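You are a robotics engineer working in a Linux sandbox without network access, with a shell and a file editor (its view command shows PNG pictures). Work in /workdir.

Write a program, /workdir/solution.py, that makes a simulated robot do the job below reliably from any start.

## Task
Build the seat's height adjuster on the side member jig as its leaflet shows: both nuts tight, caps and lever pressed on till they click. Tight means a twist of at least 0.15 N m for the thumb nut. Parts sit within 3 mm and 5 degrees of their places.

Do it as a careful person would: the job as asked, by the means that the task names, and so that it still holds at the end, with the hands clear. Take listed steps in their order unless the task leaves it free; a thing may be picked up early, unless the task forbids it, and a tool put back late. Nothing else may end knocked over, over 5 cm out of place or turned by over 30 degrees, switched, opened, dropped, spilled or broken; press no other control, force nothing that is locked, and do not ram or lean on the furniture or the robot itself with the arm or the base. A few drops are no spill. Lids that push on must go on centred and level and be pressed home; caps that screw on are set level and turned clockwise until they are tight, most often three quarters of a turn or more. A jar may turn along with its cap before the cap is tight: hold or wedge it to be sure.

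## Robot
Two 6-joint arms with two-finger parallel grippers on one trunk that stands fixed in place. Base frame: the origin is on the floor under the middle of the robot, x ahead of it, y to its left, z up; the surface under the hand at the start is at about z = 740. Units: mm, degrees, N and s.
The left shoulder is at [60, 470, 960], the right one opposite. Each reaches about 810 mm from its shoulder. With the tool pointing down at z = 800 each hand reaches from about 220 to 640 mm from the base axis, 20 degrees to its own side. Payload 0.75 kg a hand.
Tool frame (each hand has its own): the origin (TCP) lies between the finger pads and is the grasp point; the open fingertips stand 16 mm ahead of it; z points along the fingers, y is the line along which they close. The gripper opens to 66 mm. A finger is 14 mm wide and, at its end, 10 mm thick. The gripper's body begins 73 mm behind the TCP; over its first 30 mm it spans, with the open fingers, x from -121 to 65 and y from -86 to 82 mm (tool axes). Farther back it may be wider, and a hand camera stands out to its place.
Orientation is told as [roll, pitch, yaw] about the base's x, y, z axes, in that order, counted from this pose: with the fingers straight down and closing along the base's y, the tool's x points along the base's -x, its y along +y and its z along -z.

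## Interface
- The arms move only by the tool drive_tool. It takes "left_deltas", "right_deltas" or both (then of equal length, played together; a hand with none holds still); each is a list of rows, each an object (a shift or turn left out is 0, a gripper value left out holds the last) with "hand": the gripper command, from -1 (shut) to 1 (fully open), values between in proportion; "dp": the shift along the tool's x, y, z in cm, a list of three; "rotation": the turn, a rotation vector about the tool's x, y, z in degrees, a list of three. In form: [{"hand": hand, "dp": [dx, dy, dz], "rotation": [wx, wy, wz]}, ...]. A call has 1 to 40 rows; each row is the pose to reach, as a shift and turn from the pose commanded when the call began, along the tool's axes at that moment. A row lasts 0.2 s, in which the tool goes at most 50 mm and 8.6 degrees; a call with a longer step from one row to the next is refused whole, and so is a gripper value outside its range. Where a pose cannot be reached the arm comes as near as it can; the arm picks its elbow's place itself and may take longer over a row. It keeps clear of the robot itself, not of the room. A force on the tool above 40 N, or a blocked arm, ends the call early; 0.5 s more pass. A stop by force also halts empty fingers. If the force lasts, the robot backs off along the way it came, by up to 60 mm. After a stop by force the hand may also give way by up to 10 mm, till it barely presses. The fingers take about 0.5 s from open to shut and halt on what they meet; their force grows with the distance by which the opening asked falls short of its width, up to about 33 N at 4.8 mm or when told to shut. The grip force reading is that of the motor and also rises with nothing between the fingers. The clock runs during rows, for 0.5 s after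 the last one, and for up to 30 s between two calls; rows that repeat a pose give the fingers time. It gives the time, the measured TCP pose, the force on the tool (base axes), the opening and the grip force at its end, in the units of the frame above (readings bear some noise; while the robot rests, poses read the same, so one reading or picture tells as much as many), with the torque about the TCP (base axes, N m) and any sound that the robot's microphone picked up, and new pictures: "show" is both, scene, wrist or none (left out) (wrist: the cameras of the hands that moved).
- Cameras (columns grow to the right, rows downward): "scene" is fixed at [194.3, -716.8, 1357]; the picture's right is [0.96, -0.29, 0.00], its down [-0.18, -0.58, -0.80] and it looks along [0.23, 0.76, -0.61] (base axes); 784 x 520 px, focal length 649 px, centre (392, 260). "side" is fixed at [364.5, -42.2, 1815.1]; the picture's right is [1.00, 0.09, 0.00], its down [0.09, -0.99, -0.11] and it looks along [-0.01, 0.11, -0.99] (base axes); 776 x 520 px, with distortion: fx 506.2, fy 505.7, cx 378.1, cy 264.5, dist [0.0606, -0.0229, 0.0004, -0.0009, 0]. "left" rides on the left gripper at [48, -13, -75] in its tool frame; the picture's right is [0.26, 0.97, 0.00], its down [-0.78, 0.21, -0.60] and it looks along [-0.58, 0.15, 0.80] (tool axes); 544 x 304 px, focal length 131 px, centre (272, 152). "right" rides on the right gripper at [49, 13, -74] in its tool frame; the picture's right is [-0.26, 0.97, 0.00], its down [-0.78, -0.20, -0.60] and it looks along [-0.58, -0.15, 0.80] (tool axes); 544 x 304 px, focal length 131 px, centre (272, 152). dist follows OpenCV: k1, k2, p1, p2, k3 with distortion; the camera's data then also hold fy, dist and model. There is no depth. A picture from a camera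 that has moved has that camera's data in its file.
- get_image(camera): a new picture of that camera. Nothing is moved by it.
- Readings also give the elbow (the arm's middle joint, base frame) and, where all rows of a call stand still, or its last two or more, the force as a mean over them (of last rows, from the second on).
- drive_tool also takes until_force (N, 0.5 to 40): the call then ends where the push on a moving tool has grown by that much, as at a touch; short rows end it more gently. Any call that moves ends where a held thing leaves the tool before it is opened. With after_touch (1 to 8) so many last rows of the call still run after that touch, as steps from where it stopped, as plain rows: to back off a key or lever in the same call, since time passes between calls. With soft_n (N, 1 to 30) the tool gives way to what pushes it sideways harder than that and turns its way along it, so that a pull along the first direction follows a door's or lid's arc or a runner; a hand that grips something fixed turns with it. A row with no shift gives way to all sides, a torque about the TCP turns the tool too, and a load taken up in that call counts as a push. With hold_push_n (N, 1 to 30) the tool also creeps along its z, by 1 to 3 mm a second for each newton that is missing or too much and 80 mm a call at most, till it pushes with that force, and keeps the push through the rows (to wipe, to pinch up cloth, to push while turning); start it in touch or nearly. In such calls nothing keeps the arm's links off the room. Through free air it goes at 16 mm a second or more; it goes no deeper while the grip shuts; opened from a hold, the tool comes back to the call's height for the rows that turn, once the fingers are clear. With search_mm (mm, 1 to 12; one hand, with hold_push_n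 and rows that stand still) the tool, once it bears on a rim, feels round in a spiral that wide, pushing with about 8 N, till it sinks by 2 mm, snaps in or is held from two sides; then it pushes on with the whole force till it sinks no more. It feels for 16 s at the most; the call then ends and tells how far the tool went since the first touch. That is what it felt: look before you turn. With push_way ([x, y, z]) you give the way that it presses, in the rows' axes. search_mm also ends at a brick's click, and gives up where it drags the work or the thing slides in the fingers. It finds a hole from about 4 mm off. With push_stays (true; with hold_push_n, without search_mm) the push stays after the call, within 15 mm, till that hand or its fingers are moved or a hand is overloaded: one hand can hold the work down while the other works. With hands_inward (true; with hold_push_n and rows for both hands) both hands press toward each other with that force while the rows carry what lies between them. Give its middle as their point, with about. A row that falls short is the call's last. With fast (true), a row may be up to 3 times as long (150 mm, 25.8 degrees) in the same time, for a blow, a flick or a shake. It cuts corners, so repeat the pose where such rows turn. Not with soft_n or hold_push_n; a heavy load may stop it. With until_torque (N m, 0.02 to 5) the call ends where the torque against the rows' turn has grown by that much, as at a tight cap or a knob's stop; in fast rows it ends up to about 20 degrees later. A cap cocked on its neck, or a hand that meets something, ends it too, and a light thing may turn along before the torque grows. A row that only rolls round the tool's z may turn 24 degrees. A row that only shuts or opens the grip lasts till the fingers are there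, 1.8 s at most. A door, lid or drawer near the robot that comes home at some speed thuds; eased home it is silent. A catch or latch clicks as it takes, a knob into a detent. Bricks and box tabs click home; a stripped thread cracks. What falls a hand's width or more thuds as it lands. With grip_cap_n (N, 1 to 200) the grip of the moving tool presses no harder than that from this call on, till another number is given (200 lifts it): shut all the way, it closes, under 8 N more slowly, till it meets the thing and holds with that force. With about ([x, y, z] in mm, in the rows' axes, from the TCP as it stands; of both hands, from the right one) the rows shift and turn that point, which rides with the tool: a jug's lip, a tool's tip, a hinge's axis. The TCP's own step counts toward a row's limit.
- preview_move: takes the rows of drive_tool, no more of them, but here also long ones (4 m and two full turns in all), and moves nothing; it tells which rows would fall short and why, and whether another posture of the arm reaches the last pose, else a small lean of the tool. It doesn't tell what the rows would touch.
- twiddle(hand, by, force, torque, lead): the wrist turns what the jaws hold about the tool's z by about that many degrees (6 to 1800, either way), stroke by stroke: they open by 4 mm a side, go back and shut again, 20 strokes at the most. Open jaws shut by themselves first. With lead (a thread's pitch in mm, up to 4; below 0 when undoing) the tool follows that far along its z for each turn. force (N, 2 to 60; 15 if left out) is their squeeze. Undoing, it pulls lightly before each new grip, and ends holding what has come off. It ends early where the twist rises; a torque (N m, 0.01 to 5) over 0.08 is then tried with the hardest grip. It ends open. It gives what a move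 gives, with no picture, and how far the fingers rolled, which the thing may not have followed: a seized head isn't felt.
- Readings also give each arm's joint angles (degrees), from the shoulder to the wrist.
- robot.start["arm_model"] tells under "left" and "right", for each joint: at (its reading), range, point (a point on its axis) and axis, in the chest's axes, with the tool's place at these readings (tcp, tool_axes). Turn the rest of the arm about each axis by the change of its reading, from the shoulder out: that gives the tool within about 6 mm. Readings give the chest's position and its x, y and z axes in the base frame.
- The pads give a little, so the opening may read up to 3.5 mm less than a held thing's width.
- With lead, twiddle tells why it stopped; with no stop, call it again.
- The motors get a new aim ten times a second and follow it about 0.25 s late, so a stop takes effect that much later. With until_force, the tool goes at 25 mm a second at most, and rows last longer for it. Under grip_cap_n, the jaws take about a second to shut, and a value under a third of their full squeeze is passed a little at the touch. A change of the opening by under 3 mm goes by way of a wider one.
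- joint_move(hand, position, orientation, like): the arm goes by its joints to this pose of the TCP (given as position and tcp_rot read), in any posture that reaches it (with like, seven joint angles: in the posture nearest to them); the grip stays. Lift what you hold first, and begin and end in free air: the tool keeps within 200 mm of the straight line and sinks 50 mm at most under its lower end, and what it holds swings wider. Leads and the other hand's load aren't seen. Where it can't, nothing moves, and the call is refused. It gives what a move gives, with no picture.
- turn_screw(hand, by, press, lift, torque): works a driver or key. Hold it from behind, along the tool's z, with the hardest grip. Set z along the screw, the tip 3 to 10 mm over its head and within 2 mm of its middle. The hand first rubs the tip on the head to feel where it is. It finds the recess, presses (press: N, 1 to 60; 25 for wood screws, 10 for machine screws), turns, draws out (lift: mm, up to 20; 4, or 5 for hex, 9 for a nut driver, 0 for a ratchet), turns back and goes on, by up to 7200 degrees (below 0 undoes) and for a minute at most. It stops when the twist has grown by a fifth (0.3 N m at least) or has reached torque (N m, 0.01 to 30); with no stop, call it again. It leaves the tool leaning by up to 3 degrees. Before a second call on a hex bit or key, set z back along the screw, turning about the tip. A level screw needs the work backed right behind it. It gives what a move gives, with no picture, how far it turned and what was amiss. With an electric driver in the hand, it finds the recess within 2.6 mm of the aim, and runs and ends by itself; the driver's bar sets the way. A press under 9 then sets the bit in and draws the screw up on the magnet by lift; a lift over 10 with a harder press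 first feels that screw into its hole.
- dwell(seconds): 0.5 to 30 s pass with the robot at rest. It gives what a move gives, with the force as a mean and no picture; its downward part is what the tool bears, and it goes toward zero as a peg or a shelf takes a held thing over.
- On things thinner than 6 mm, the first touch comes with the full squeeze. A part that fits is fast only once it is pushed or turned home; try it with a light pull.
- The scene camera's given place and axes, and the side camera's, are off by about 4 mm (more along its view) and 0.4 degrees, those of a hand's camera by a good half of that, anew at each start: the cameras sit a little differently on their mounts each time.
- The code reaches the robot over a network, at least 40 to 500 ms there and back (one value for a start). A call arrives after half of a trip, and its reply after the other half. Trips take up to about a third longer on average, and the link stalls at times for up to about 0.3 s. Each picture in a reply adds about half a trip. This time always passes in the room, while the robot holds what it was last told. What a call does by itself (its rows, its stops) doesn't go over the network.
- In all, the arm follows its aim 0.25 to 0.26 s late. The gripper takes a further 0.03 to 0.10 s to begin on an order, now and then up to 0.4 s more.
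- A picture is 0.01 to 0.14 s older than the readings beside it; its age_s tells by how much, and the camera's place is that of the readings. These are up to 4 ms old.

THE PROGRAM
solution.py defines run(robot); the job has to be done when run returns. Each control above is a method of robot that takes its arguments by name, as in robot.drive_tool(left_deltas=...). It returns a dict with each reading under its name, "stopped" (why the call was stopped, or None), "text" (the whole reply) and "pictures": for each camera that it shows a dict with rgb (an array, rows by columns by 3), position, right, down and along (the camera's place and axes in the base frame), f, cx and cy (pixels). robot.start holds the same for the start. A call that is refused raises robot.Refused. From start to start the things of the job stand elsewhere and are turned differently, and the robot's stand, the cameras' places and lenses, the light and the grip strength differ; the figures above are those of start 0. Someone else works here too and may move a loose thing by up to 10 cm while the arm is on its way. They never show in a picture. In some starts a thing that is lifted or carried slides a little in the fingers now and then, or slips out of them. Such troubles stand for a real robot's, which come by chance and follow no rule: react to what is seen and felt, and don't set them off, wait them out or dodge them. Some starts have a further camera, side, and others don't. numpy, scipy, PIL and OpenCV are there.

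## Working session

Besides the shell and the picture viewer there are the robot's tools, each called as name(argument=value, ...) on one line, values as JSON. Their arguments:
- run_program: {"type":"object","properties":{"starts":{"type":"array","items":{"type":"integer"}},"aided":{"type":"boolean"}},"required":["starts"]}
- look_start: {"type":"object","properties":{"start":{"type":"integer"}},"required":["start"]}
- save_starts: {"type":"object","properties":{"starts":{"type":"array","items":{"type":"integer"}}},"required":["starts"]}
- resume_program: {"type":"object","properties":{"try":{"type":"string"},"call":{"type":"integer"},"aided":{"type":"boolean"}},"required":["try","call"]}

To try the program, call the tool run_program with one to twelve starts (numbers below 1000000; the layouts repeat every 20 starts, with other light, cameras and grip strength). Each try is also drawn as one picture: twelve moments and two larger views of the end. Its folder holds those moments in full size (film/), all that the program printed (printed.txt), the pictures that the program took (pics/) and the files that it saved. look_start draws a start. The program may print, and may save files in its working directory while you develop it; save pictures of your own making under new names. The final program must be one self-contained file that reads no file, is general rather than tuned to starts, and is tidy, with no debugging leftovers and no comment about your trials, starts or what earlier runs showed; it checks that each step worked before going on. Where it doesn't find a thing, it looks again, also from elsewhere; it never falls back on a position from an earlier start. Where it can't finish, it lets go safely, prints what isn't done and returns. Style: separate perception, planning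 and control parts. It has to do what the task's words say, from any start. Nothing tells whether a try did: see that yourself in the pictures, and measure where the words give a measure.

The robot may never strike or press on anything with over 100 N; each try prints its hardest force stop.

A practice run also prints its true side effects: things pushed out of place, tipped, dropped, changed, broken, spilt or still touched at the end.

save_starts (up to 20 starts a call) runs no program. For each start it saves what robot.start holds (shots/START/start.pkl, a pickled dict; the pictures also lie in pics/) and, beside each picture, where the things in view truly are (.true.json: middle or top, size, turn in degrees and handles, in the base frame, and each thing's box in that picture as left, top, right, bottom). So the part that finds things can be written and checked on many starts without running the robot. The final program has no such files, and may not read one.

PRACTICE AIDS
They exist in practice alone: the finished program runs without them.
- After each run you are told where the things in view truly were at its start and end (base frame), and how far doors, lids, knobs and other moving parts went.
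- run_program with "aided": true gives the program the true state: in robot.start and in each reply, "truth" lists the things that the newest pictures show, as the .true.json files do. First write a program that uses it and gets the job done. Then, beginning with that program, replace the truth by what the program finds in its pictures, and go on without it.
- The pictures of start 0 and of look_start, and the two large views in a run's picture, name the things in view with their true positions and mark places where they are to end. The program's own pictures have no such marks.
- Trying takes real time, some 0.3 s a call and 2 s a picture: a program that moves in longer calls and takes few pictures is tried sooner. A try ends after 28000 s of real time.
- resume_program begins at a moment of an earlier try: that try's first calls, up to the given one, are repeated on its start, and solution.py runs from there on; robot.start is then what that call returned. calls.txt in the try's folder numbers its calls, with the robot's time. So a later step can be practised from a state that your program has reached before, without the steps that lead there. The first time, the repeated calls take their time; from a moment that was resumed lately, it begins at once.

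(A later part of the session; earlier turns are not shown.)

View /workdir/v/a.png

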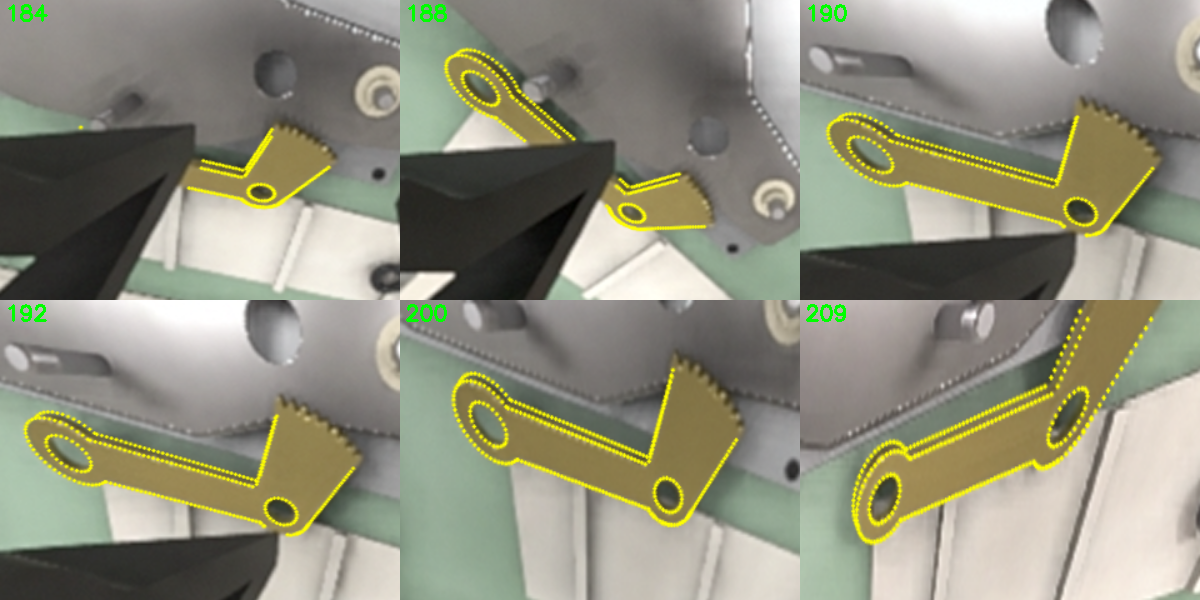

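```bash
cd /workdir && wc -l src/*.py && cat src/s3_find.py
```

```text
   153 src/s0_common.py
   298 src/s1_shapes.py
   213 src/s2_vision.py
   326 src/s3_find.py
   347 src/s4_plan.py
   281 src/s5_control.py
   109 src/s6_survey.py
   379 src/s7_hand.py
   142 src/s8_job.py
  2248 total


# ======================================================================================
# Perception: finding things by colour
# ======================================================================================

class Plan:
    """A picture's colours as seen from straight above, true to scale at one height."""

    def __init__(self, view, height, area, cell):
        x0, x1, y0, y1 = area
        self.cell = cell
        x, y = np.meshgrid(np.arange(x0, x1, cell), np.arange(y0, y1, cell))
        self.places = np.dstack([x, y])
        points = np.dstack([x, y, 0 * x + height])
        rays = points - view.camera[:3, 3]
        self.slant = np.linalg.norm(rays[..., :2], axis=2) / -rays[..., 2]
        points = carry(inverse(view.camera), points)
        self.valid = view.shows(points)
        self.shade, self.red, self.blue = np.moveaxis(view.colours_at(view.pixels(points)), 2, 0)
        self.table = np.hypot(self.red, self.blue) < 0.09

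    def stamp(self, outlines, yaw, radius):
        """A square mask with the turned outlines filled in."""
        half = int(radius / self.cell)
        mask = np.zeros((2 * half + 1, 2 * half + 1), np.float32)
        for outline in outlines:
            cells = outline @ turn((0, 0, yaw))[:2, :2].T / self.cell + half
            cv2.fillPoly(mask, [np.round(cells * 16).astype(np.int32)], 1.0, shift=4)
        return mask

    def grown(self, mask, margin):
        size = 2 * round(margin / self.cell) + 1
        return cv2.dilate(mask, cv2.getStructuringElement(cv2.MORPH_ELLIPSE, (size, size)))

    def vote(self, evidence, stamp):
        """For each place of the stamp, the share of it that agrees less the share that does not."""
        signed = np.where(self.valid, 2 * evidence.astype(np.float32) - 1, 0).astype(np.float32)
        return cv2.filter2D(signed, -1, stamp / abs(stamp).sum(), borderType=cv2.BORDER_CONSTANT)


def jig_guesses(view):
    """Likely poses of the jig: a grey plate on the green table, with a dark rail."""
    plan = Plan(view, TABLE_Z + BASE_TOP, (220, 580, -420, 420), 3.0)
    guesses = []
    for yaw in np.arange(-9, 10, 3) * DEG:
        plate = plan.stamp([box(-88, 88, -148, 148)], yaw, 210)
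        border = plan.stamp([box(-104, 104, -168, 168)], yaw, 210) - plate
        rail = plan.stamp([box(-78, -54, -140, 140)], yaw, 210)
        score = (plan.vote(~plan.table, plate) + plan.vote(plan.table, border)
                 + 0.5 * plan.vote(plan.shade < -0.45, rail))
        best = np.unravel_index(score.argmax(), score.shape)
        guesses.append((score[best], level_pose(*plan.places[best], TABLE_Z, yaw)))
    return [guess for _, guess in sorted(guesses, key=lambda pair: -pair[0])]


def first_jig_fit(view, expected, covariance):
    """The best fit of the jig where the camera's place is only roughly known."""
    best = Fit(expected)
    for guess in jig_guesses(view)[:4]:
        for height in (0, -12, 12):
            first = inverse(view.camera) @ raised(guess, height)
            fit = view.fit(JIG, first, covariance, (12, 10, 8, 5, 3, 2, 1.5))
            if fit.agreement * fit.seen > best.agreement * best.seen:
                best = fit
            if best.agreement > 0.88 and best.seen > 350:
                return best
    return best


def part_guesses(view, kind, foot):
    """Poses at which a patch of a part's colour has its outline, each with a score up to 1."""
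    shape, (x, y, _) = kind.shape, view.camera[:3, 3]
    area = (max(215, x - 330), min(720, x + 330), y - 330, y + 330)
    plan = Plan(view, foot + kind.bulk, area, 3.0 if kind.period else 2.0)
    evidence, outlines = kind.colour(plan), [each - shape.middle for each in shape.outlines]
    yaws, scores = np.arange(0, kind.period or 0.1, 10 * DEG), []
    for yaw in yaws:
        body = plan.stamp(outlines, yaw, shape.radius + 14)
        border = plan.grown(body, 10) - plan.grown(body, 3)
        scores.append(plan.vote(evidence, body / body.sum() - border / border.sum()))
    around = plan.stamp([disc(0, 0, 36)], 0, 38) - plan.stamp([disc(0, 0, 22)], 0, 38)
    bare = plan.vote(plan.table, around)
    plausible = bare > -0.45 if foot == TABLE_Z else bare < 0.2 * (foot != TABLE_Z + kind.stored)
    score, guesses = np.max(scores, axis=0) * (plausible & (plan.slant < 1.8)), []
    while score.max() > 0.45 and len(guesses) < kind.count + 2:
        best = np.unravel_index(score.argmax(), score.shape)
        yaw = yaws[np.argmax([each[best] for each in scores])]
        at = level_pose(*plan.places[best], foot, yaw) @ level_pose(*-shape.middle, 0)
        guesses.append((score[best], at))
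        score[np.linalg.norm(plan.places - plan.places[best], axis=2) < 20] = 0
    return guesses


@dataclass(eq=False)
class Part:
    """A part as last seen: its pose, the weight of the evidence, and the pose's covariance."""
    kind: Kind
    pose: np.ndarray
    weight: float = 1.0
    doubt: np.ndarray = field(default_factory=lambda: np.zeros((6, 6)))
    agreement: float = 0.0      # of its edges with the last view of it

    @property
    def middle(self):
        return carry(self.pose, np.r_[self.kind.shape.middle, 0])

    def loosen(self, shift, angle):
        """Allows for its having moved by so many mm and degrees."""
        turning = np.ones(3) * angle * (1, 1, 1 if self.kind.period else 0.001)
        self.doubt = self.doubt + spread(shift, turning)

    def turn_by(self, step):
        """Moves it by a pose that is given in its own frame."""
        into = adjoint(inverse(step))
        self.pose, self.doubt = self.pose @ step, into @ self.doubt @ into.T

    def overlaps(self, other):
        return np.linalg.norm(self.middle - other.middle) < 18 or any(
            b.kind.shape.height_at(carry(inverse(b.pose) @ a.pose, a.kind.shape.points)).mean() > 1
            for a, b in ((self, other), (other, self)))

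    def fit(self, view, others, reaches=(4, 3, 2, 1.5)):
        """What a view makes of it: the edges' agreement, the share in sight, pose and doubt.

        Its apparent size tells little of its distance, so that is allowed to err.
        """
        shape, into = self.kind.shape, inverse(view.camera)
        at, others = into @ self.pose, [(other, into @ place) for other, place in others]
        sight = np.r_[at[:3, 3] @ at[:3, :3], 0, 0, 0] * (0.003 + 0.12 / shape.radius)
        total = self.doubt + np.outer(sight, sight)
        fit = (view.brass if self.kind is LYING_NUT else view).fit(shape, at, total, reaches, others)
        share = self.doubt @ np.linalg.inv(total)
        gained = total - np.linalg.inv(np.linalg.inv(total) + fit.information)
        return (fit.agreement, fit.seen / shape.showing,
                twisted(self.pose, share @ twist_between(at, fit.pose)),
                self.doubt - share @ gained @ share.T)

    def shows_bore(self, view):
        """Whether a nut's bore is darker than the face round it, where this pose puts them."""
        rings = [np.insert(np.vstack([disc(0, 0, radius) for radius in radii]), 2, 16, axis=1)
                 for radii in ((1, 2.5), (5.6, 6.6))]
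        points = carry(inverse(view.camera) @ self.pose @ self.kind.shape.stance, rings)
        bore, face = view.colours_at(view.pixels(points)) @ (1, 1, 0)
        return np.percentile(face, 10) - np.percentile(bore, 90) > 0.06


def detect(view, kind, foot, others):
    """The parts of a kind that stand at one height."""
    found, eye = [], view.camera[:3, 3]
    for score, guess in part_guesses(view, kind, foot):
        part = Part(kind, guess)
        part.loosen((4, 4, 0.6), (0.1, 0.1, 5))
        agreement, in_sight, part.pose, _ = part.fit(view, others)
        part.weight = score * agreement ** 2 * min(1, 250 / np.linalg.norm(part.middle - eye))
        if part.weight > 0.2 and in_sight > 0.35:
            found.append(part)
    return found


class Scene:
    """What lies where: the loose parts, the mounted ones, and where bare table was seen."""
    AREA, CELL = (180, 800, -720, 600), 2.0

    def __init__(self, calibration):
        self.calibration = calibration
        self.loose, self.mounted = [], []
        x0, x1, y0, y1 = self.AREA
        self.places = np.dstack(np.meshgrid(np.arange(x0, x1, self.CELL),
                                            np.arange(y0, y1, self.CELL)))
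        self.table = np.zeros(self.places.shape[:2], bool)
        self.pad = self.table.copy()

    def things(self, without=None):
        return [(JIG, self.calibration.jig)] + [
            (part.kind.shape, part.pose) for part in self.loose + self.mounted if part is not without]

    def loose_of(self, kind):
        return [part for part in self.loose if part.kind.name == kind.name]

    def local(self, at):
        """The map's cells in the frame of a level pose."""
        return (self.places - at[:2, 3]) @ at[:2, :2]

    def track(self, part, view, reaches=(4, 3, 2, 1.5)):
        """Refines a part's pose; tells whether the view shows it there."""
        part.loosen(0.3, 0.1)
        part.agreement, in_sight, at, doubt = part.fit(view, self.things(part), reaches)
        if part.agreement > 0.45 and in_sight > 0.12:
            part.pose, part.doubt = at, doubt
            return True
        return False

    def best_fit(self, kind, guesses, view, shift, angle, favour=0.0, reaches=(4, 3, 2, 1.5)):
        """The part that fits a view best near one of these poses; the first may be favoured."""
        parts = [Part(kind, guess) for guess in guesses]
        for part in parts:
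            part.loosen(shift, angle)
            agreement, in_sight, part.pose, part.doubt = part.fit(view, self.things(), reaches)
            part.agreement = agreement * (in_sight > 0.12)
        return max(parts, key=lambda part: part.agreement + favour * (part is parts[0]))

    def best_slope(self, kind, at, view):
        """The large part that fits a view best about a pose, however it is propped up."""
        middle = pose(np.r_[kind.shape.middle, 0])
        guesses = [raised(at, rise) @ middle @ pose(axes=turn((x * DEG, y * DEG, 0))) @ inverse(middle)
                   for x, y, rise in product((0, -20, 20), (0, -12, 12), (0, 9))]
        part = self.best_fit(kind, guesses, view, 5, 8, reaches=(10, 8, 6, 4, 3, 2, 1.5))
        note('   slope', part.agreement, part.pose[:3, 3], part.pose[2, :2] / DEG)
        return part

    def best_posture(self, kind, at, view, postures):
        """The part that fits a view best about a pose. A nut may have toppled: its bore tells how."""
        doubt = (3, 3, 0.4), (0.1, 0.1, 10)
        if kind not in postures:
            return self.best_fit(kind, [at], view, *doubt)
        parts = [self.best_fit(each, [at @ spin], view, *doubt)
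                 for each in postures[kind] for spin in NUT.spins[::2 if each.period else 24]]

        def score(part):
            bore = 0 if part.kind is LYING_NUT else 0.2 if part.shows_bore(view) else -0.4
            return part.agreement + bore + 0.04 * (part.kind is kind)

        note('   postures', *[max(score(part) for part in parts if part.kind is each) for each in postures[kind]])
        return max(parts, key=score)

    def refit(self, part, view, postures):
        """Takes a loose part's pose afresh from a view; gives the part, or None if it isn't there."""
        self.loose.remove(part)
        part.loosen((2, 2, 0.3), (0.1, 0.1, 2))
        there = self.track(part, view)
        if part.kind in postures and part.pose[2, 3] < TABLE_Z + PIN_TOP:
            best = self.best_posture(part.kind, part.pose, view, postures)
            if best.agreement > 0.48 and (best.kind is not part.kind or best.kind.period or not there):
                part, there = best, True
        if not there:
            return None
        self.loose.append(part)
        return part

    def jig_as_seen(self, view, *held):
        """The jig's pose for the arm in the posture of this view."""
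        into = inverse(view.camera)
        others = self.things()[1:] + [(part.kind.shape, part.pose) for part in held]
        expected, covariance = self.calibration.expect(view.side, view.joints)
        fit = view.fit(JIG, expected, 4 * covariance,
                       others=[(shape, into @ at) for shape, at in others])
        note('   jig', fit.seen, fit.agreement, (view.camera @ fit.pose - self.calibration.jig)[:3, 3])
        return view.camera @ fit.pose if fit.agreement > 0.6 else self.calibration.jig

    def review(self, part, view):
        """Doubts a part whose edges a near view does not show; forgets it if its colour is gone too."""
        ray, (x, y, z) = part.middle - view.camera[:3, 3], part.middle
        if np.linalg.norm(ray) > 340 or np.hypot(*ray[:2]) > -1.2 * ray[2]:
            return
        trial = Part(part.kind, part.pose)
        trial.loosen((2.5, 2.5, 0.6), (0.1, 0.1, 2))
        agreement, in_sight, _, _ = trial.fit(view, self.things(part))
        if in_sight > 0.5 and agreement < 0.45:
            part.weight = min(part.weight, 0.15)
            plan = Plan(view, z + part.kind.bulk, (x - 80, x + 80, y - 80, y + 80), 2.0)
            local = (plan.places - part.pose[:2, 3]) @ part.pose[:2, :2]
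            inside = plan.valid & (part.kind.shape.height_at(local) > 0)
            note('   review', part.kind.name, agreement, (part.kind.colour(plan) & inside).sum() / inside.sum())
            if (part.kind.colour(plan) & inside).sum() < 0.5 * inside.sum():
                self.loose.remove(part)

    def update(self, view):
        """Takes in all that a view shows of the table."""
        plan = Plan(view, TABLE_Z, self.AREA, self.CELL)
        table = (plan.valid & plan.table & (plan.slant < 2.2)).astype(np.uint8)
        self.table |= cv2.morphologyEx(table, cv2.MORPH_OPEN, np.ones((3, 3))) > 0
        for part in list(self.loose):
            self.review(part, view)
        jig = [(JIG, self.calibration.jig)]
        for kind in KINDS:
            for height in {0, kind.stored}:
                for part in detect(view, kind, TABLE_Z + height, jig):
                    if not JIG.height_at(carry(inverse(self.calibration.jig), part.middle)):
                        self.admit(part)

    def comb(self, kind, view):
        """Looks harder for a part that was lost: it may have toppled, or lie on the jig."""
        for foot in TABLE_Z + np.array([0, BASE_TOP, MEMBER_TOP, LINK_TOP, RATCHET_TOP]):
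            for _, guess in part_guesses(view, kind, foot):
                near = np.linalg.norm(guess[:3, 3] - view.camera[:3, 3]) < 260
                if near and abs(self.level_under(Part(kind, guess)) - foot) < 3:
                    part = self.best_posture(kind, guess, view, FROM_ABOVE)
                    part.weight = 0.5 * part.agreement
                    if part.agreement > (0.7 if foot == TABLE_Z else 0.78):
                        self.admit(part)

    def level_under(self, part):
        """How high the known things stand under a part."""
        points = (carry(part.pose, part.kind.shape.points) * 2 + part.middle) / 3
        tops = [np.where(own > 0, own + at[2, 3], TABLE_Z) for shape, at in self.things()
                for own in [shape.height_at(carry(inverse(at), points))]]
        return np.percentile(np.max(tops, axis=0), 70)

    def admit(self, new):
        """Keeps the best supported parts that can lie side by side."""
        rivals = [part for part in self.loose if part.overlaps(new)]
        if any(part.weight >= new.weight for part in rivals):
            return
        self.loose = [part for part in self.loose if part not in rivals] + [new]
        alike = self.loose_of(new.kind)
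        mounted = sum(part.kind.name == new.kind.name for part in self.mounted)
        if len(alike) + mounted > new.kind.count:
            self.loose.remove(min(alike, key=lambda part: part.weight))

    def vacate(self, part):
        """Notes what a part leaves behind when it is lifted: bare table, or its pad."""
        self.loose.remove(part)
        self.table, self.pad = self.ground([part])

    def ground(self, parts):
        """The cells of the table and of the links' pad, with those under these parts."""
        table, pad = self.table.copy(), self.pad.copy()
        for part in parts:
            local, height = self.local(part.pose), part.pose[2, 3] - TABLE_Z
            if height < 5:
                under = (part.kind.shape.height_at(local) > 0).astype(np.uint8)
                table |= cv2.dilate(under, np.ones((7, 7))) > 0
            elif part.kind.stored and height < part.kind.stored + 5:
                pad |= (abs(local) < (105, 68)).all(2)
        return table, pad
```

```bash
cd /workdir && cat src/s7_hand.py
```

```text
@dataclass
class Load:
    """A part in a hand; `held` is its pose in the tool's frame."""
    arm: Arm
    part: Part
    leg: Leg
    held: np.ndarray
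    pushed: bool = False    # against something, so that it may have slid up between the fingers

    @property
    def pose(self):
        return self.arm.tool @ self.held

    def height_over(self, goal):
        return self.pose[2, 3] - goal[2, 3]

    def tool_for(self, goal, height=0.0):
        return raised(goal, height) @ inverse(self.held)


class Handler:
    """Picks parts up and sets them down, watching them with the hand's camera."""
    SLIDES = [pose(PINCH + (x, 0, z), turn((0, angle * DEG, 0))) @ pose(-PINCH)
              for x in (0, -4, 4) for z in (0, -4, 4, 8) for angle in (0, -7, 7, -14, 14, -22, 22)]

    def __init__(self, rig, scene):
        self.rig, self.scene, self.load = rig, scene, None

    def find(self, part, view):
        """Takes in a view from above; gives the part as it is known then."""
        self.scene.update(view)
        near = [each for each in self.scene.loose_of(part.kind)
                if np.linalg.norm((each.pose - part.pose)[:3, 3]) < 8]
        if not near:
            raise Trouble(f"the {part.kind.name} is not where it was")
        return self.recognise(near[0], view, part.kind, part.pose, FROM_ABOVE)

    def recognise(self, part, view, kind, before, postures):
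        """Refits a part, and makes sure that it lies the way for which its grasp was planned."""
        if (part := self.scene.refit(part, view, postures)) is None:
            raise Trouble(f"the {kind.name} is not where it was")
        turned = wrapped(yaw_of(part.pose) - yaw_of(before))
        if kind.period:
            part.turn_by(level_pose(0, 0, 0, -kind.period * round(turned / kind.period)))
        if part.kind is not kind or (kind.period and part.pose[:3, 0] @ before[:3, 0] < 0.95):
            raise Trouble(f"the {kind.name} does not lie as it seemed to")
        return part

    def confirm(self, part, view):
        if not self.scene.track(part, view):
            self.scene.loose.remove(part)
            raise Trouble(f"the {part.kind.name} is not where it was")

    def pick(self, part, leg):
        """Grips a part."""
        arm, hand = self.rig.use(leg.side), leg.picking
        opening = min(66, leg.width + Planner.PICK_PLAY)
        tool = part.pose @ hand
        overhead = pose(-30 * unit(tool[:3, 0] * (1, 1, 0))) @ tool
        arm.move(arm.aloft(arm.tool), arm.aloft(overhead), gap=66)
        part = self.find(part, arm.look())
        terrain = Terrain(self.scene, part)
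        if np.isinf(terrain.crowding(raised(part.pose @ hand, 3), opening - 3)):
            raise Trouble(f"something has come in the way of the {part.kind.name}")
        askew = part.kind is NUT and part.agreement < 0.8 and terrain.props_up(part)
        hover = raised(part.pose @ hand, part.kind.shape.top - carry(hand, PINCH)[2] + 8)
        arm.move(arm.aloft(hover), raised(hover, 12), hover, gap=opening)
        if part.kind in FROM_ASLANT:
            part = self.recognise(part, arm.look(), part.kind, part.pose, FROM_ASLANT)
        else:
            self.confirm(part, arm.look())
        arm.approach(part.pose @ hand, [PINCH], 1.5, 1.1)
        if part.kind is BUSH:       # the fingertips find their depth on its flange
            arm.open(leg.width + 4)
            arm.lower(2.5)
            note('flange', (carry(arm.tool, PINCH) - carry(part.pose @ hand, PINCH)), arm.gap, arm.force)
        arm.grip(arm.FIRM if part.kind.period else arm.GENTLE)
        if arm.gap > leg.width + 1:
            arm.grip()
        if abs(arm.gap + 1.2 - leg.width) > 3.5:
            raise Trouble(f"the fingers missed the {part.kind.name}")
        closing = arm.tool[:3, 1]
        miss = (carry(arm.tool, PINCH) - carry(part.pose @ hand, PINCH)) @ closing
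        part.pose = pose(miss * closing * (1, 1, 0)) @ part.pose
        leg.origin = part.pose
        part.turn_by(hand @ inverse(leg.placing))
        part.loosen((0.6, 0.6, 0.2), 1.5)
        self.confirm(part, arm.look())
        self.scene.vacate(part)
        self.load = Load(arm, part, leg, inverse(arm.tool) @ part.pose)
        if askew:
            raise Trouble(f"the {part.kind.name} seems to lie askew")
        return self.load

    def watch(self, load):
        """Sees how a part lies in the hand, where it may have slid; gives the view."""
        view, part, before = load.arm.look(), load.part, load.part.agreement
        part.pose = load.pose
        part.loosen(0.3, 1.5)
        if not self.scene.track(part, view) or part.agreement < before - 0.15:
            highest = np.inf if load.pushed else load.pose[2, 3] + 1.5
            guesses = [load.arm.tool @ slide @ load.held for slide in self.SLIDES]
            best = self.scene.best_fit(part.kind, [at for at in guesses if at[2, 3] < highest],
                                       view, 1.5, 3)
            note('SLID?', before, part.agreement, best.agreement, twist_between(load.pose, best.pose) / (1, 1, 1, DEG, DEG, DEG))
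            if best.agreement > max(part.agreement + 0.12, 0.5) and best.pose[2, 3] < highest:
                part.pose, part.doubt, part.agreement = best.pose, best.doubt, best.agreement
            elif part.agreement < 0.35:
                raise Trouble(f"the {part.kind.name} is not seen in the hand")
        load.held = inverse(load.arm.tool) @ part.pose
        return view

    def carry_over(self, load, hover):
        """Takes the load to a pose of the tool, no higher than is needed."""
        arm, kind = load.arm, load.part.kind
        underside = carry(load.held, kind.shape.points * (1, 1, 0) - (0, 0, kind.sag))
        points = np.vstack([underside, *hand_points(arm.gap)])
        way = arm.way_to(raised(hover, 8))
        corners = Terrain(self.scene).route(way, points, arm.kinematics.hand)
        note('route', *[np.round(carry(each, PINCH) - (0, 0, TABLE_Z)) for each in corners])
        arm.move(corners[0], *corners, hover, pace=26)

    def let_go(self, load):
        load.arm.open(min(66, load.leg.width + Planner.PLACE_PLAY))
        self.load = None

    @staticmethod
    def withdraw(arm, part):
        arm.move(raised(arm.tool, part.kind.shape.top + 12), pace=15)

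    def leave(self, load):
        """Lets go of the load at its resting place, and notes that it lies there."""
        leg = load.leg
        place, kind = load.pose @ inverse(leg.tip), leg.becomes or load.part.kind
        self.let_go(load)
        part = Part(kind, level_pose(*place[:2, 3], leg.rest[2, 3], yaw_of(place) * (kind.period > 0)))
        part.loosen((2, 2, 0.6), (0.1, 0.1, 3))
        self.scene.loose.append(part)
        self.withdraw(load.arm, part)

    def slide(self, load):
        """Draws the load along its support, taking no more than the weight off it."""
        load.arm.move(load.tool_for(load.leg.rest, 1), pace=6)
        note('slid', twist_between(load.leg.rest, load.pose) / (1, 1, 1, DEG, DEG, DEG), load.arm.force)
        self.leave(load)

    def put_down(self, load):
        """Sets the load on its resting place, or lets it go just above if the fingers reach lower."""
        arm, leg = load.arm, load.leg
        goal = leg.rest @ leg.spin @ leg.tip
        tips = carry(load.tool_for(goal), hand_points(arm.gap)[0])[:, 2].min()
        goal = raised(goal, max(0, leg.rest[2, 3] + 1 - tips))
        self.carry_over(load, load.tool_for(goal, 12))
        with suppress(Trouble):
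            self.watch(load)
        arm.move(load.tool_for(goal, 3), pace=8)
        arm.lower(load.height_over(goal) + 1)
        self.leave(load)

    def free_hand(self, seat):
        """Empties and lifts the hand after trouble: a part stays on its seat, or is put down."""
        arm, load, self.load = self.rig.active, self.load, None
        if (load and arm.holding and not load.leg.sliding
                and not seat.takes(load.pose, self.rig.calibration.jig, play=9)):
            Planner(self.scene, load.part).nearest_rest(load.leg, arm.tool)
            self.put_down(load)
            return
        if arm.opening < arm.gap + 5:
            arm.open(min(66, arm.gap + 9))
        arm.move(raised(arm.tool, 25), arm.aloft(raised(arm.tool, 25)), pace=15)


class Fitter:
    """Mounts a part on one seat, and checks that it sits right and holds."""
    LEAD, STROKE, TIGHT, STEEPEST = 1.25, 150 * DEG, 0.21, 17 * DEG
    FEELERS = ((0, 0), (0, 0), (1.1, 0), (-1.1, 0), (0, 1.1), (0, -1.1), (0, 0), (2, 0), (-2, 0))

    def __init__(self, handler, seat):
        self.handler, self.rig, self.scene, self.seat = handler, handler.rig, handler.scene, seat
        self.rig.clicked, self.tight, self.turn_left = False, False, None
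        self.stroke, self.visited = self.STROKE, False
        self.place = self.rig.calibration.jig @ seat.pose

    @property
    def fast(self):
        return self.rig.clicked if self.seat.pressed else self.tight or self.seat.kind is not NUT

    def holds(self, at):
        return self.seat.takes(at, self.rig.calibration.jig)

    # ---- with the part in the hand

    def line_up(self, load, height, tolerance, aside=(0, 0)):
        """Brings the load's holes just over their pins, or a little aside; gives its goal as seen."""
        self.place = self.scene.jig_as_seen(self.handler.watch(load), load.part) @ self.seat.pose
        spin, period = yaw_of(inverse(self.place) @ load.pose), self.seat.kind.period
        goal = self.place @ level_pose(0, 0, 0, period * round(spin / period) if period else spin)
        note('miss', twist_between(goal, load.pose) / (1, 1, 1, DEG, DEG, DEG), 'held', load.held[:3, 3])
        tool = load.tool_for(goal, height + 2.5)
        load.arm.approach(pose(tool[:3, :2] @ aside * (1, 1, 0)) @ tool,
                          carry(load.held, self.seat.kind.holes), tolerance, 1.8)
        note('entry', (load.pose - goal)[:3, 3])
        return goal

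    def sink(self, load, goal, height, enough):
        """Lowers the load toward a height over its goal; tells whether it got low enough."""
        for _ in range(2):
            if load.height_over(goal) > enough and not self.rig.clicked:
                load.arm.lower(load.height_over(goal) - height)
                load.pushed = True
        return self.rig.clicked or load.height_over(goal) <= enough

    def thread(self, load):
        """Lowers a part over its pins until it rests; feels round for them if it lands on top."""
        arm, seat, jammed = load.arm, self.seat, False
        entered = max(seat.entry - 2.5, (seat.entry + seat.rest) / 2)
        if not self.holds(load.pose):
            self.handler.carry_over(load, load.tool_for(self.place @ load.leg.spin, seat.clear + 9))
            if seat.clear > seat.entry:
                self.line_up(load, seat.clear, 1.5)
        if not seat.kind.period:
            arm.grip()
        for aside in self.FEELERS:
            goal = self.line_up(load, seat.entry, 0.65, aside)
            on = self.sink(load, goal, max(seat.entry - 6, seat.rest - 1.5), entered)
            note('in', (load.pose - goal)[:3, 3], arm.force)
            if on and self.holds(load.pose):
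                self.sink(load, goal, seat.rest - 1.5, seat.rest + 1.2)
                note('down', (load.pose - goal)[:3, 3], arm.force, self.rig.clicked)
                down = load.height_over(goal) < seat.rest + 4
                if self.rig.clicked or not seat.pressed or jammed or down and self.holds(load.pose):
                    return
                jammed = True
            arm.move(raised(arm.tool, seat.entry + 6 - load.height_over(goal)), pace=7)
        arm.move(raised(arm.tool, seat.clear - seat.entry + 5), pace=7)
        raise Trouble(f"the {seat.name} would not go on")

    def press(self, arm, *forces):
        """Presses down harder and harder, until there is a click."""
        for force in forces:
            if not self.rig.clicked:
                arm.push(force)
                note('push', force, carry(arm.tool, PINCH) - self.place[:3, 3], arm.force, self.rig.clicked)

    def screw(self, load):
        """Runs a nut down its stud, stroke by stroke, until the fingers slip on it.

        A tilted hand pries at the nut except near the roll with which it came, so the last
        strokes are short ones about that roll, and all are shorter after an interruption.
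        """
        arm, tool, firm = load.arm, load.arm.tool, 0
        level, slant = arm.joints[5], np.linalg.norm(tool[:2, 2])
        tool = pose(self.place[:3, 3] - carry(tool, (0, 0, FINGERTIP_Z - 5)) + (0, 0, 5)) @ tool
        note('span', np.linalg.norm(arm.kinematics.wrist(tool)), 'level', level / DEG, 'slant', slant / DEG, 'left', self.turn_left / DEG)
        stroke, self.stroke = self.stroke, max(40 * DEG, 0.6 * self.stroke)
        if self.turn_left > 2 * stroke and level < self.STROKE:
            arm.roll_to(min(level + stroke, self.STROKE))
            self.turn_left -= arm.joints[5] - level
        for _ in range(40):
            half = np.clip(self.turn_left / 2, 30 * DEG, stroke)
            middle = np.clip(level, half - self.STROKE, self.STROKE - half)
            arm.hold(raised(tool, max(2 + (25 if half > 35 * DEG else 19) * slant, 4,
                                      4 + self.LEAD * self.turn_left / (2 * np.pi))))
            self.handler.let_go(load)
            arm.roll_to(middle - half)
            note('  return', half / DEG, carry(arm.tool, PINCH) - self.place[:3, 3], arm.force)
            arm.grip()
            twists, near_end = [], self.turn_left < 90 * DEG
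            self.turn_left -= 2 * half
            for share in (-0.25, 0.15, 0.55, 0.9) if near_end else (1,):
                arm.roll_to(middle + share * half)
                twists.append(arm.twist)
                if abs(arm.gap + 1.5 - load.leg.width) > 4:
                    raise Trouble("the fingers slid off the nut")
            note('  twists', np.array(twists), arm.force)
            firm += near_end and np.mean(twists) > 0.6 * self.TIGHT
            if firm > 3 or firm > 1 and max(twists) > self.TIGHT:
                self.tight = True
                return
        raise Trouble("the nut did not get tight")

    def start_nut(self, load):
        """Screws a nut on; a steeply tilted hand only starts it, and leaves it for a new grasp."""
        arm, per_mm = load.arm, 2 * np.pi / self.LEAD
        if self.holds(load.pose):
            if self.turn_left is None:
                self.turn_left = per_mm * max(0, load.height_over(self.place) - 1.5)
            arm.grip()
            arm.push(8)
            return self.screw(load)
        self.thread(load)
        self.turn_left = per_mm * (self.seat.rest - 0.3)
        if np.linalg.norm(arm.tool[:2, 2]) < self.STEEPEST:
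            return self.screw(load)
        arm.roll_to(arm.joints[5] + 40 * DEG)
        self.turn_left -= 40 * DEG
        return None

    def fit(self, load):
        """Mounts a part that is in the hand, and draws the hand away."""
        self.visited = True
        if self.seat.kind is NUT:
            self.start_nut(load)
        else:
            self.thread(load)
        if self.seat.pressed:
            self.press(load.arm, 10, 15)
        self.handler.let_go(load)
        self.handler.withdraw(load.arm, load.part)

    # ---- with the hand empty

    def look_at_seat(self, ahead):
        """Looks down at the seat from the arm's own side, with it so far ahead of the camera."""
        arm, (x, y, z) = self.rig.active, self.place[:3, 3]
        way = unit((self.place[:3, 3] - arm.kinematics.shoulder) * (1, 1, 0))
        tool = hand_pose(x, y, z + 45, np.arctan2(way[1], way[0]))
        arm.move(arm.aloft(arm.tool), arm.aloft(pose((48 - ahead) * way) @ tool), gap=66)
        return arm.look()

    def part_in(self, view, thorough):
        """The part as this view shows it on the seat, or None; and whether it sits right."""
        seat, kind = self.seat, self.seat.kind
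        place = self.scene.jig_as_seen(view) @ seat.pose if thorough else self.place
        guesses = [place]
        if thorough:
            guesses += [raised(place, height) for height in np.arange(3, seat.clear + 1, 3)]
        if thorough and seat.kind.stored:
            guesses += [raised(place, abs(lift) / 2) @ pose(axes=turn((0, lift / 100, 0)))
                        for lift in (-14, -7, 7, 14)]
        part = self.scene.best_fit(kind, guesses, view, (1, 1, 2), 2, favour=0.06)
        misses = carry(part.pose, kind.holes) - carry(place, kind.holes)
        turned = np.linalg.norm(twist_between(place, part.pose)[3:])
        note('SEATED', seat.name, thorough, part.agreement, *misses, turned / DEG, self.rig.reply['t'])
        if part.agreement < (0.6 if thorough else 0.45) or not self.holds(part.pose):
            return None, False
        return part, np.linalg.norm(misses, axis=1).max() < 3.2 and turned < 5 * DEG

    def inspect(self, trusted):
        """Gives the part on the seat, or None, and whether it sits right.

        The view from where the hand is will do if the fitting went well, though not for a
        link, either end of which may have caught on its collar.
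        """
        if trusted and not self.seat.kind.stored:
            part, right = self.part_in(self.rig.active.look(), thorough=False)
            if right:
                return part, True
        findings = [self.part_in(self.look_at_seat(ahead), thorough=True) for ahead in (70, 20)]
        findings = [(part, right) for part, right in findings if part]
        return min(findings, key=lambda finding: finding[1], default=(None, False))

    def press_home(self, part):
        """Presses on a part with the fingertips, right over its pin."""
        leg = Planner(self.scene, part, part.kind.pushes).in_place()
        if np.isinf(leg.cost):
            return
        arm, tool = self.rig.use(leg.side), part.pose @ leg.picking
        arm.move(arm.aloft(arm.tool), arm.aloft(raised(tool, 16)), raised(tool, 12), gap=leg.width)
        arm.approach(raised(tool, 5), [PINCH], 1.2, 1.5)
        arm.lower(5)
        self.press(arm, 12, 18, 24, 27)
        self.handler.withdraw(arm, part)

    def settle(self, trusted):
        """Tells whether the seat is filled for good; a part that is only on it counts as loose."""
        part, right = self.inspect(trusted)
        if part and self.seat.pressed and not self.fast:
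            self.press_home(part)
            part, right = self.inspect(trusted=False)
        if right and self.fast:
            part.pose = self.rig.calibration.jig @ self.seat.pose
            self.scene.mounted.append(part)
            return True
        if part:
            self.scene.loose.append(part)
        return False
```

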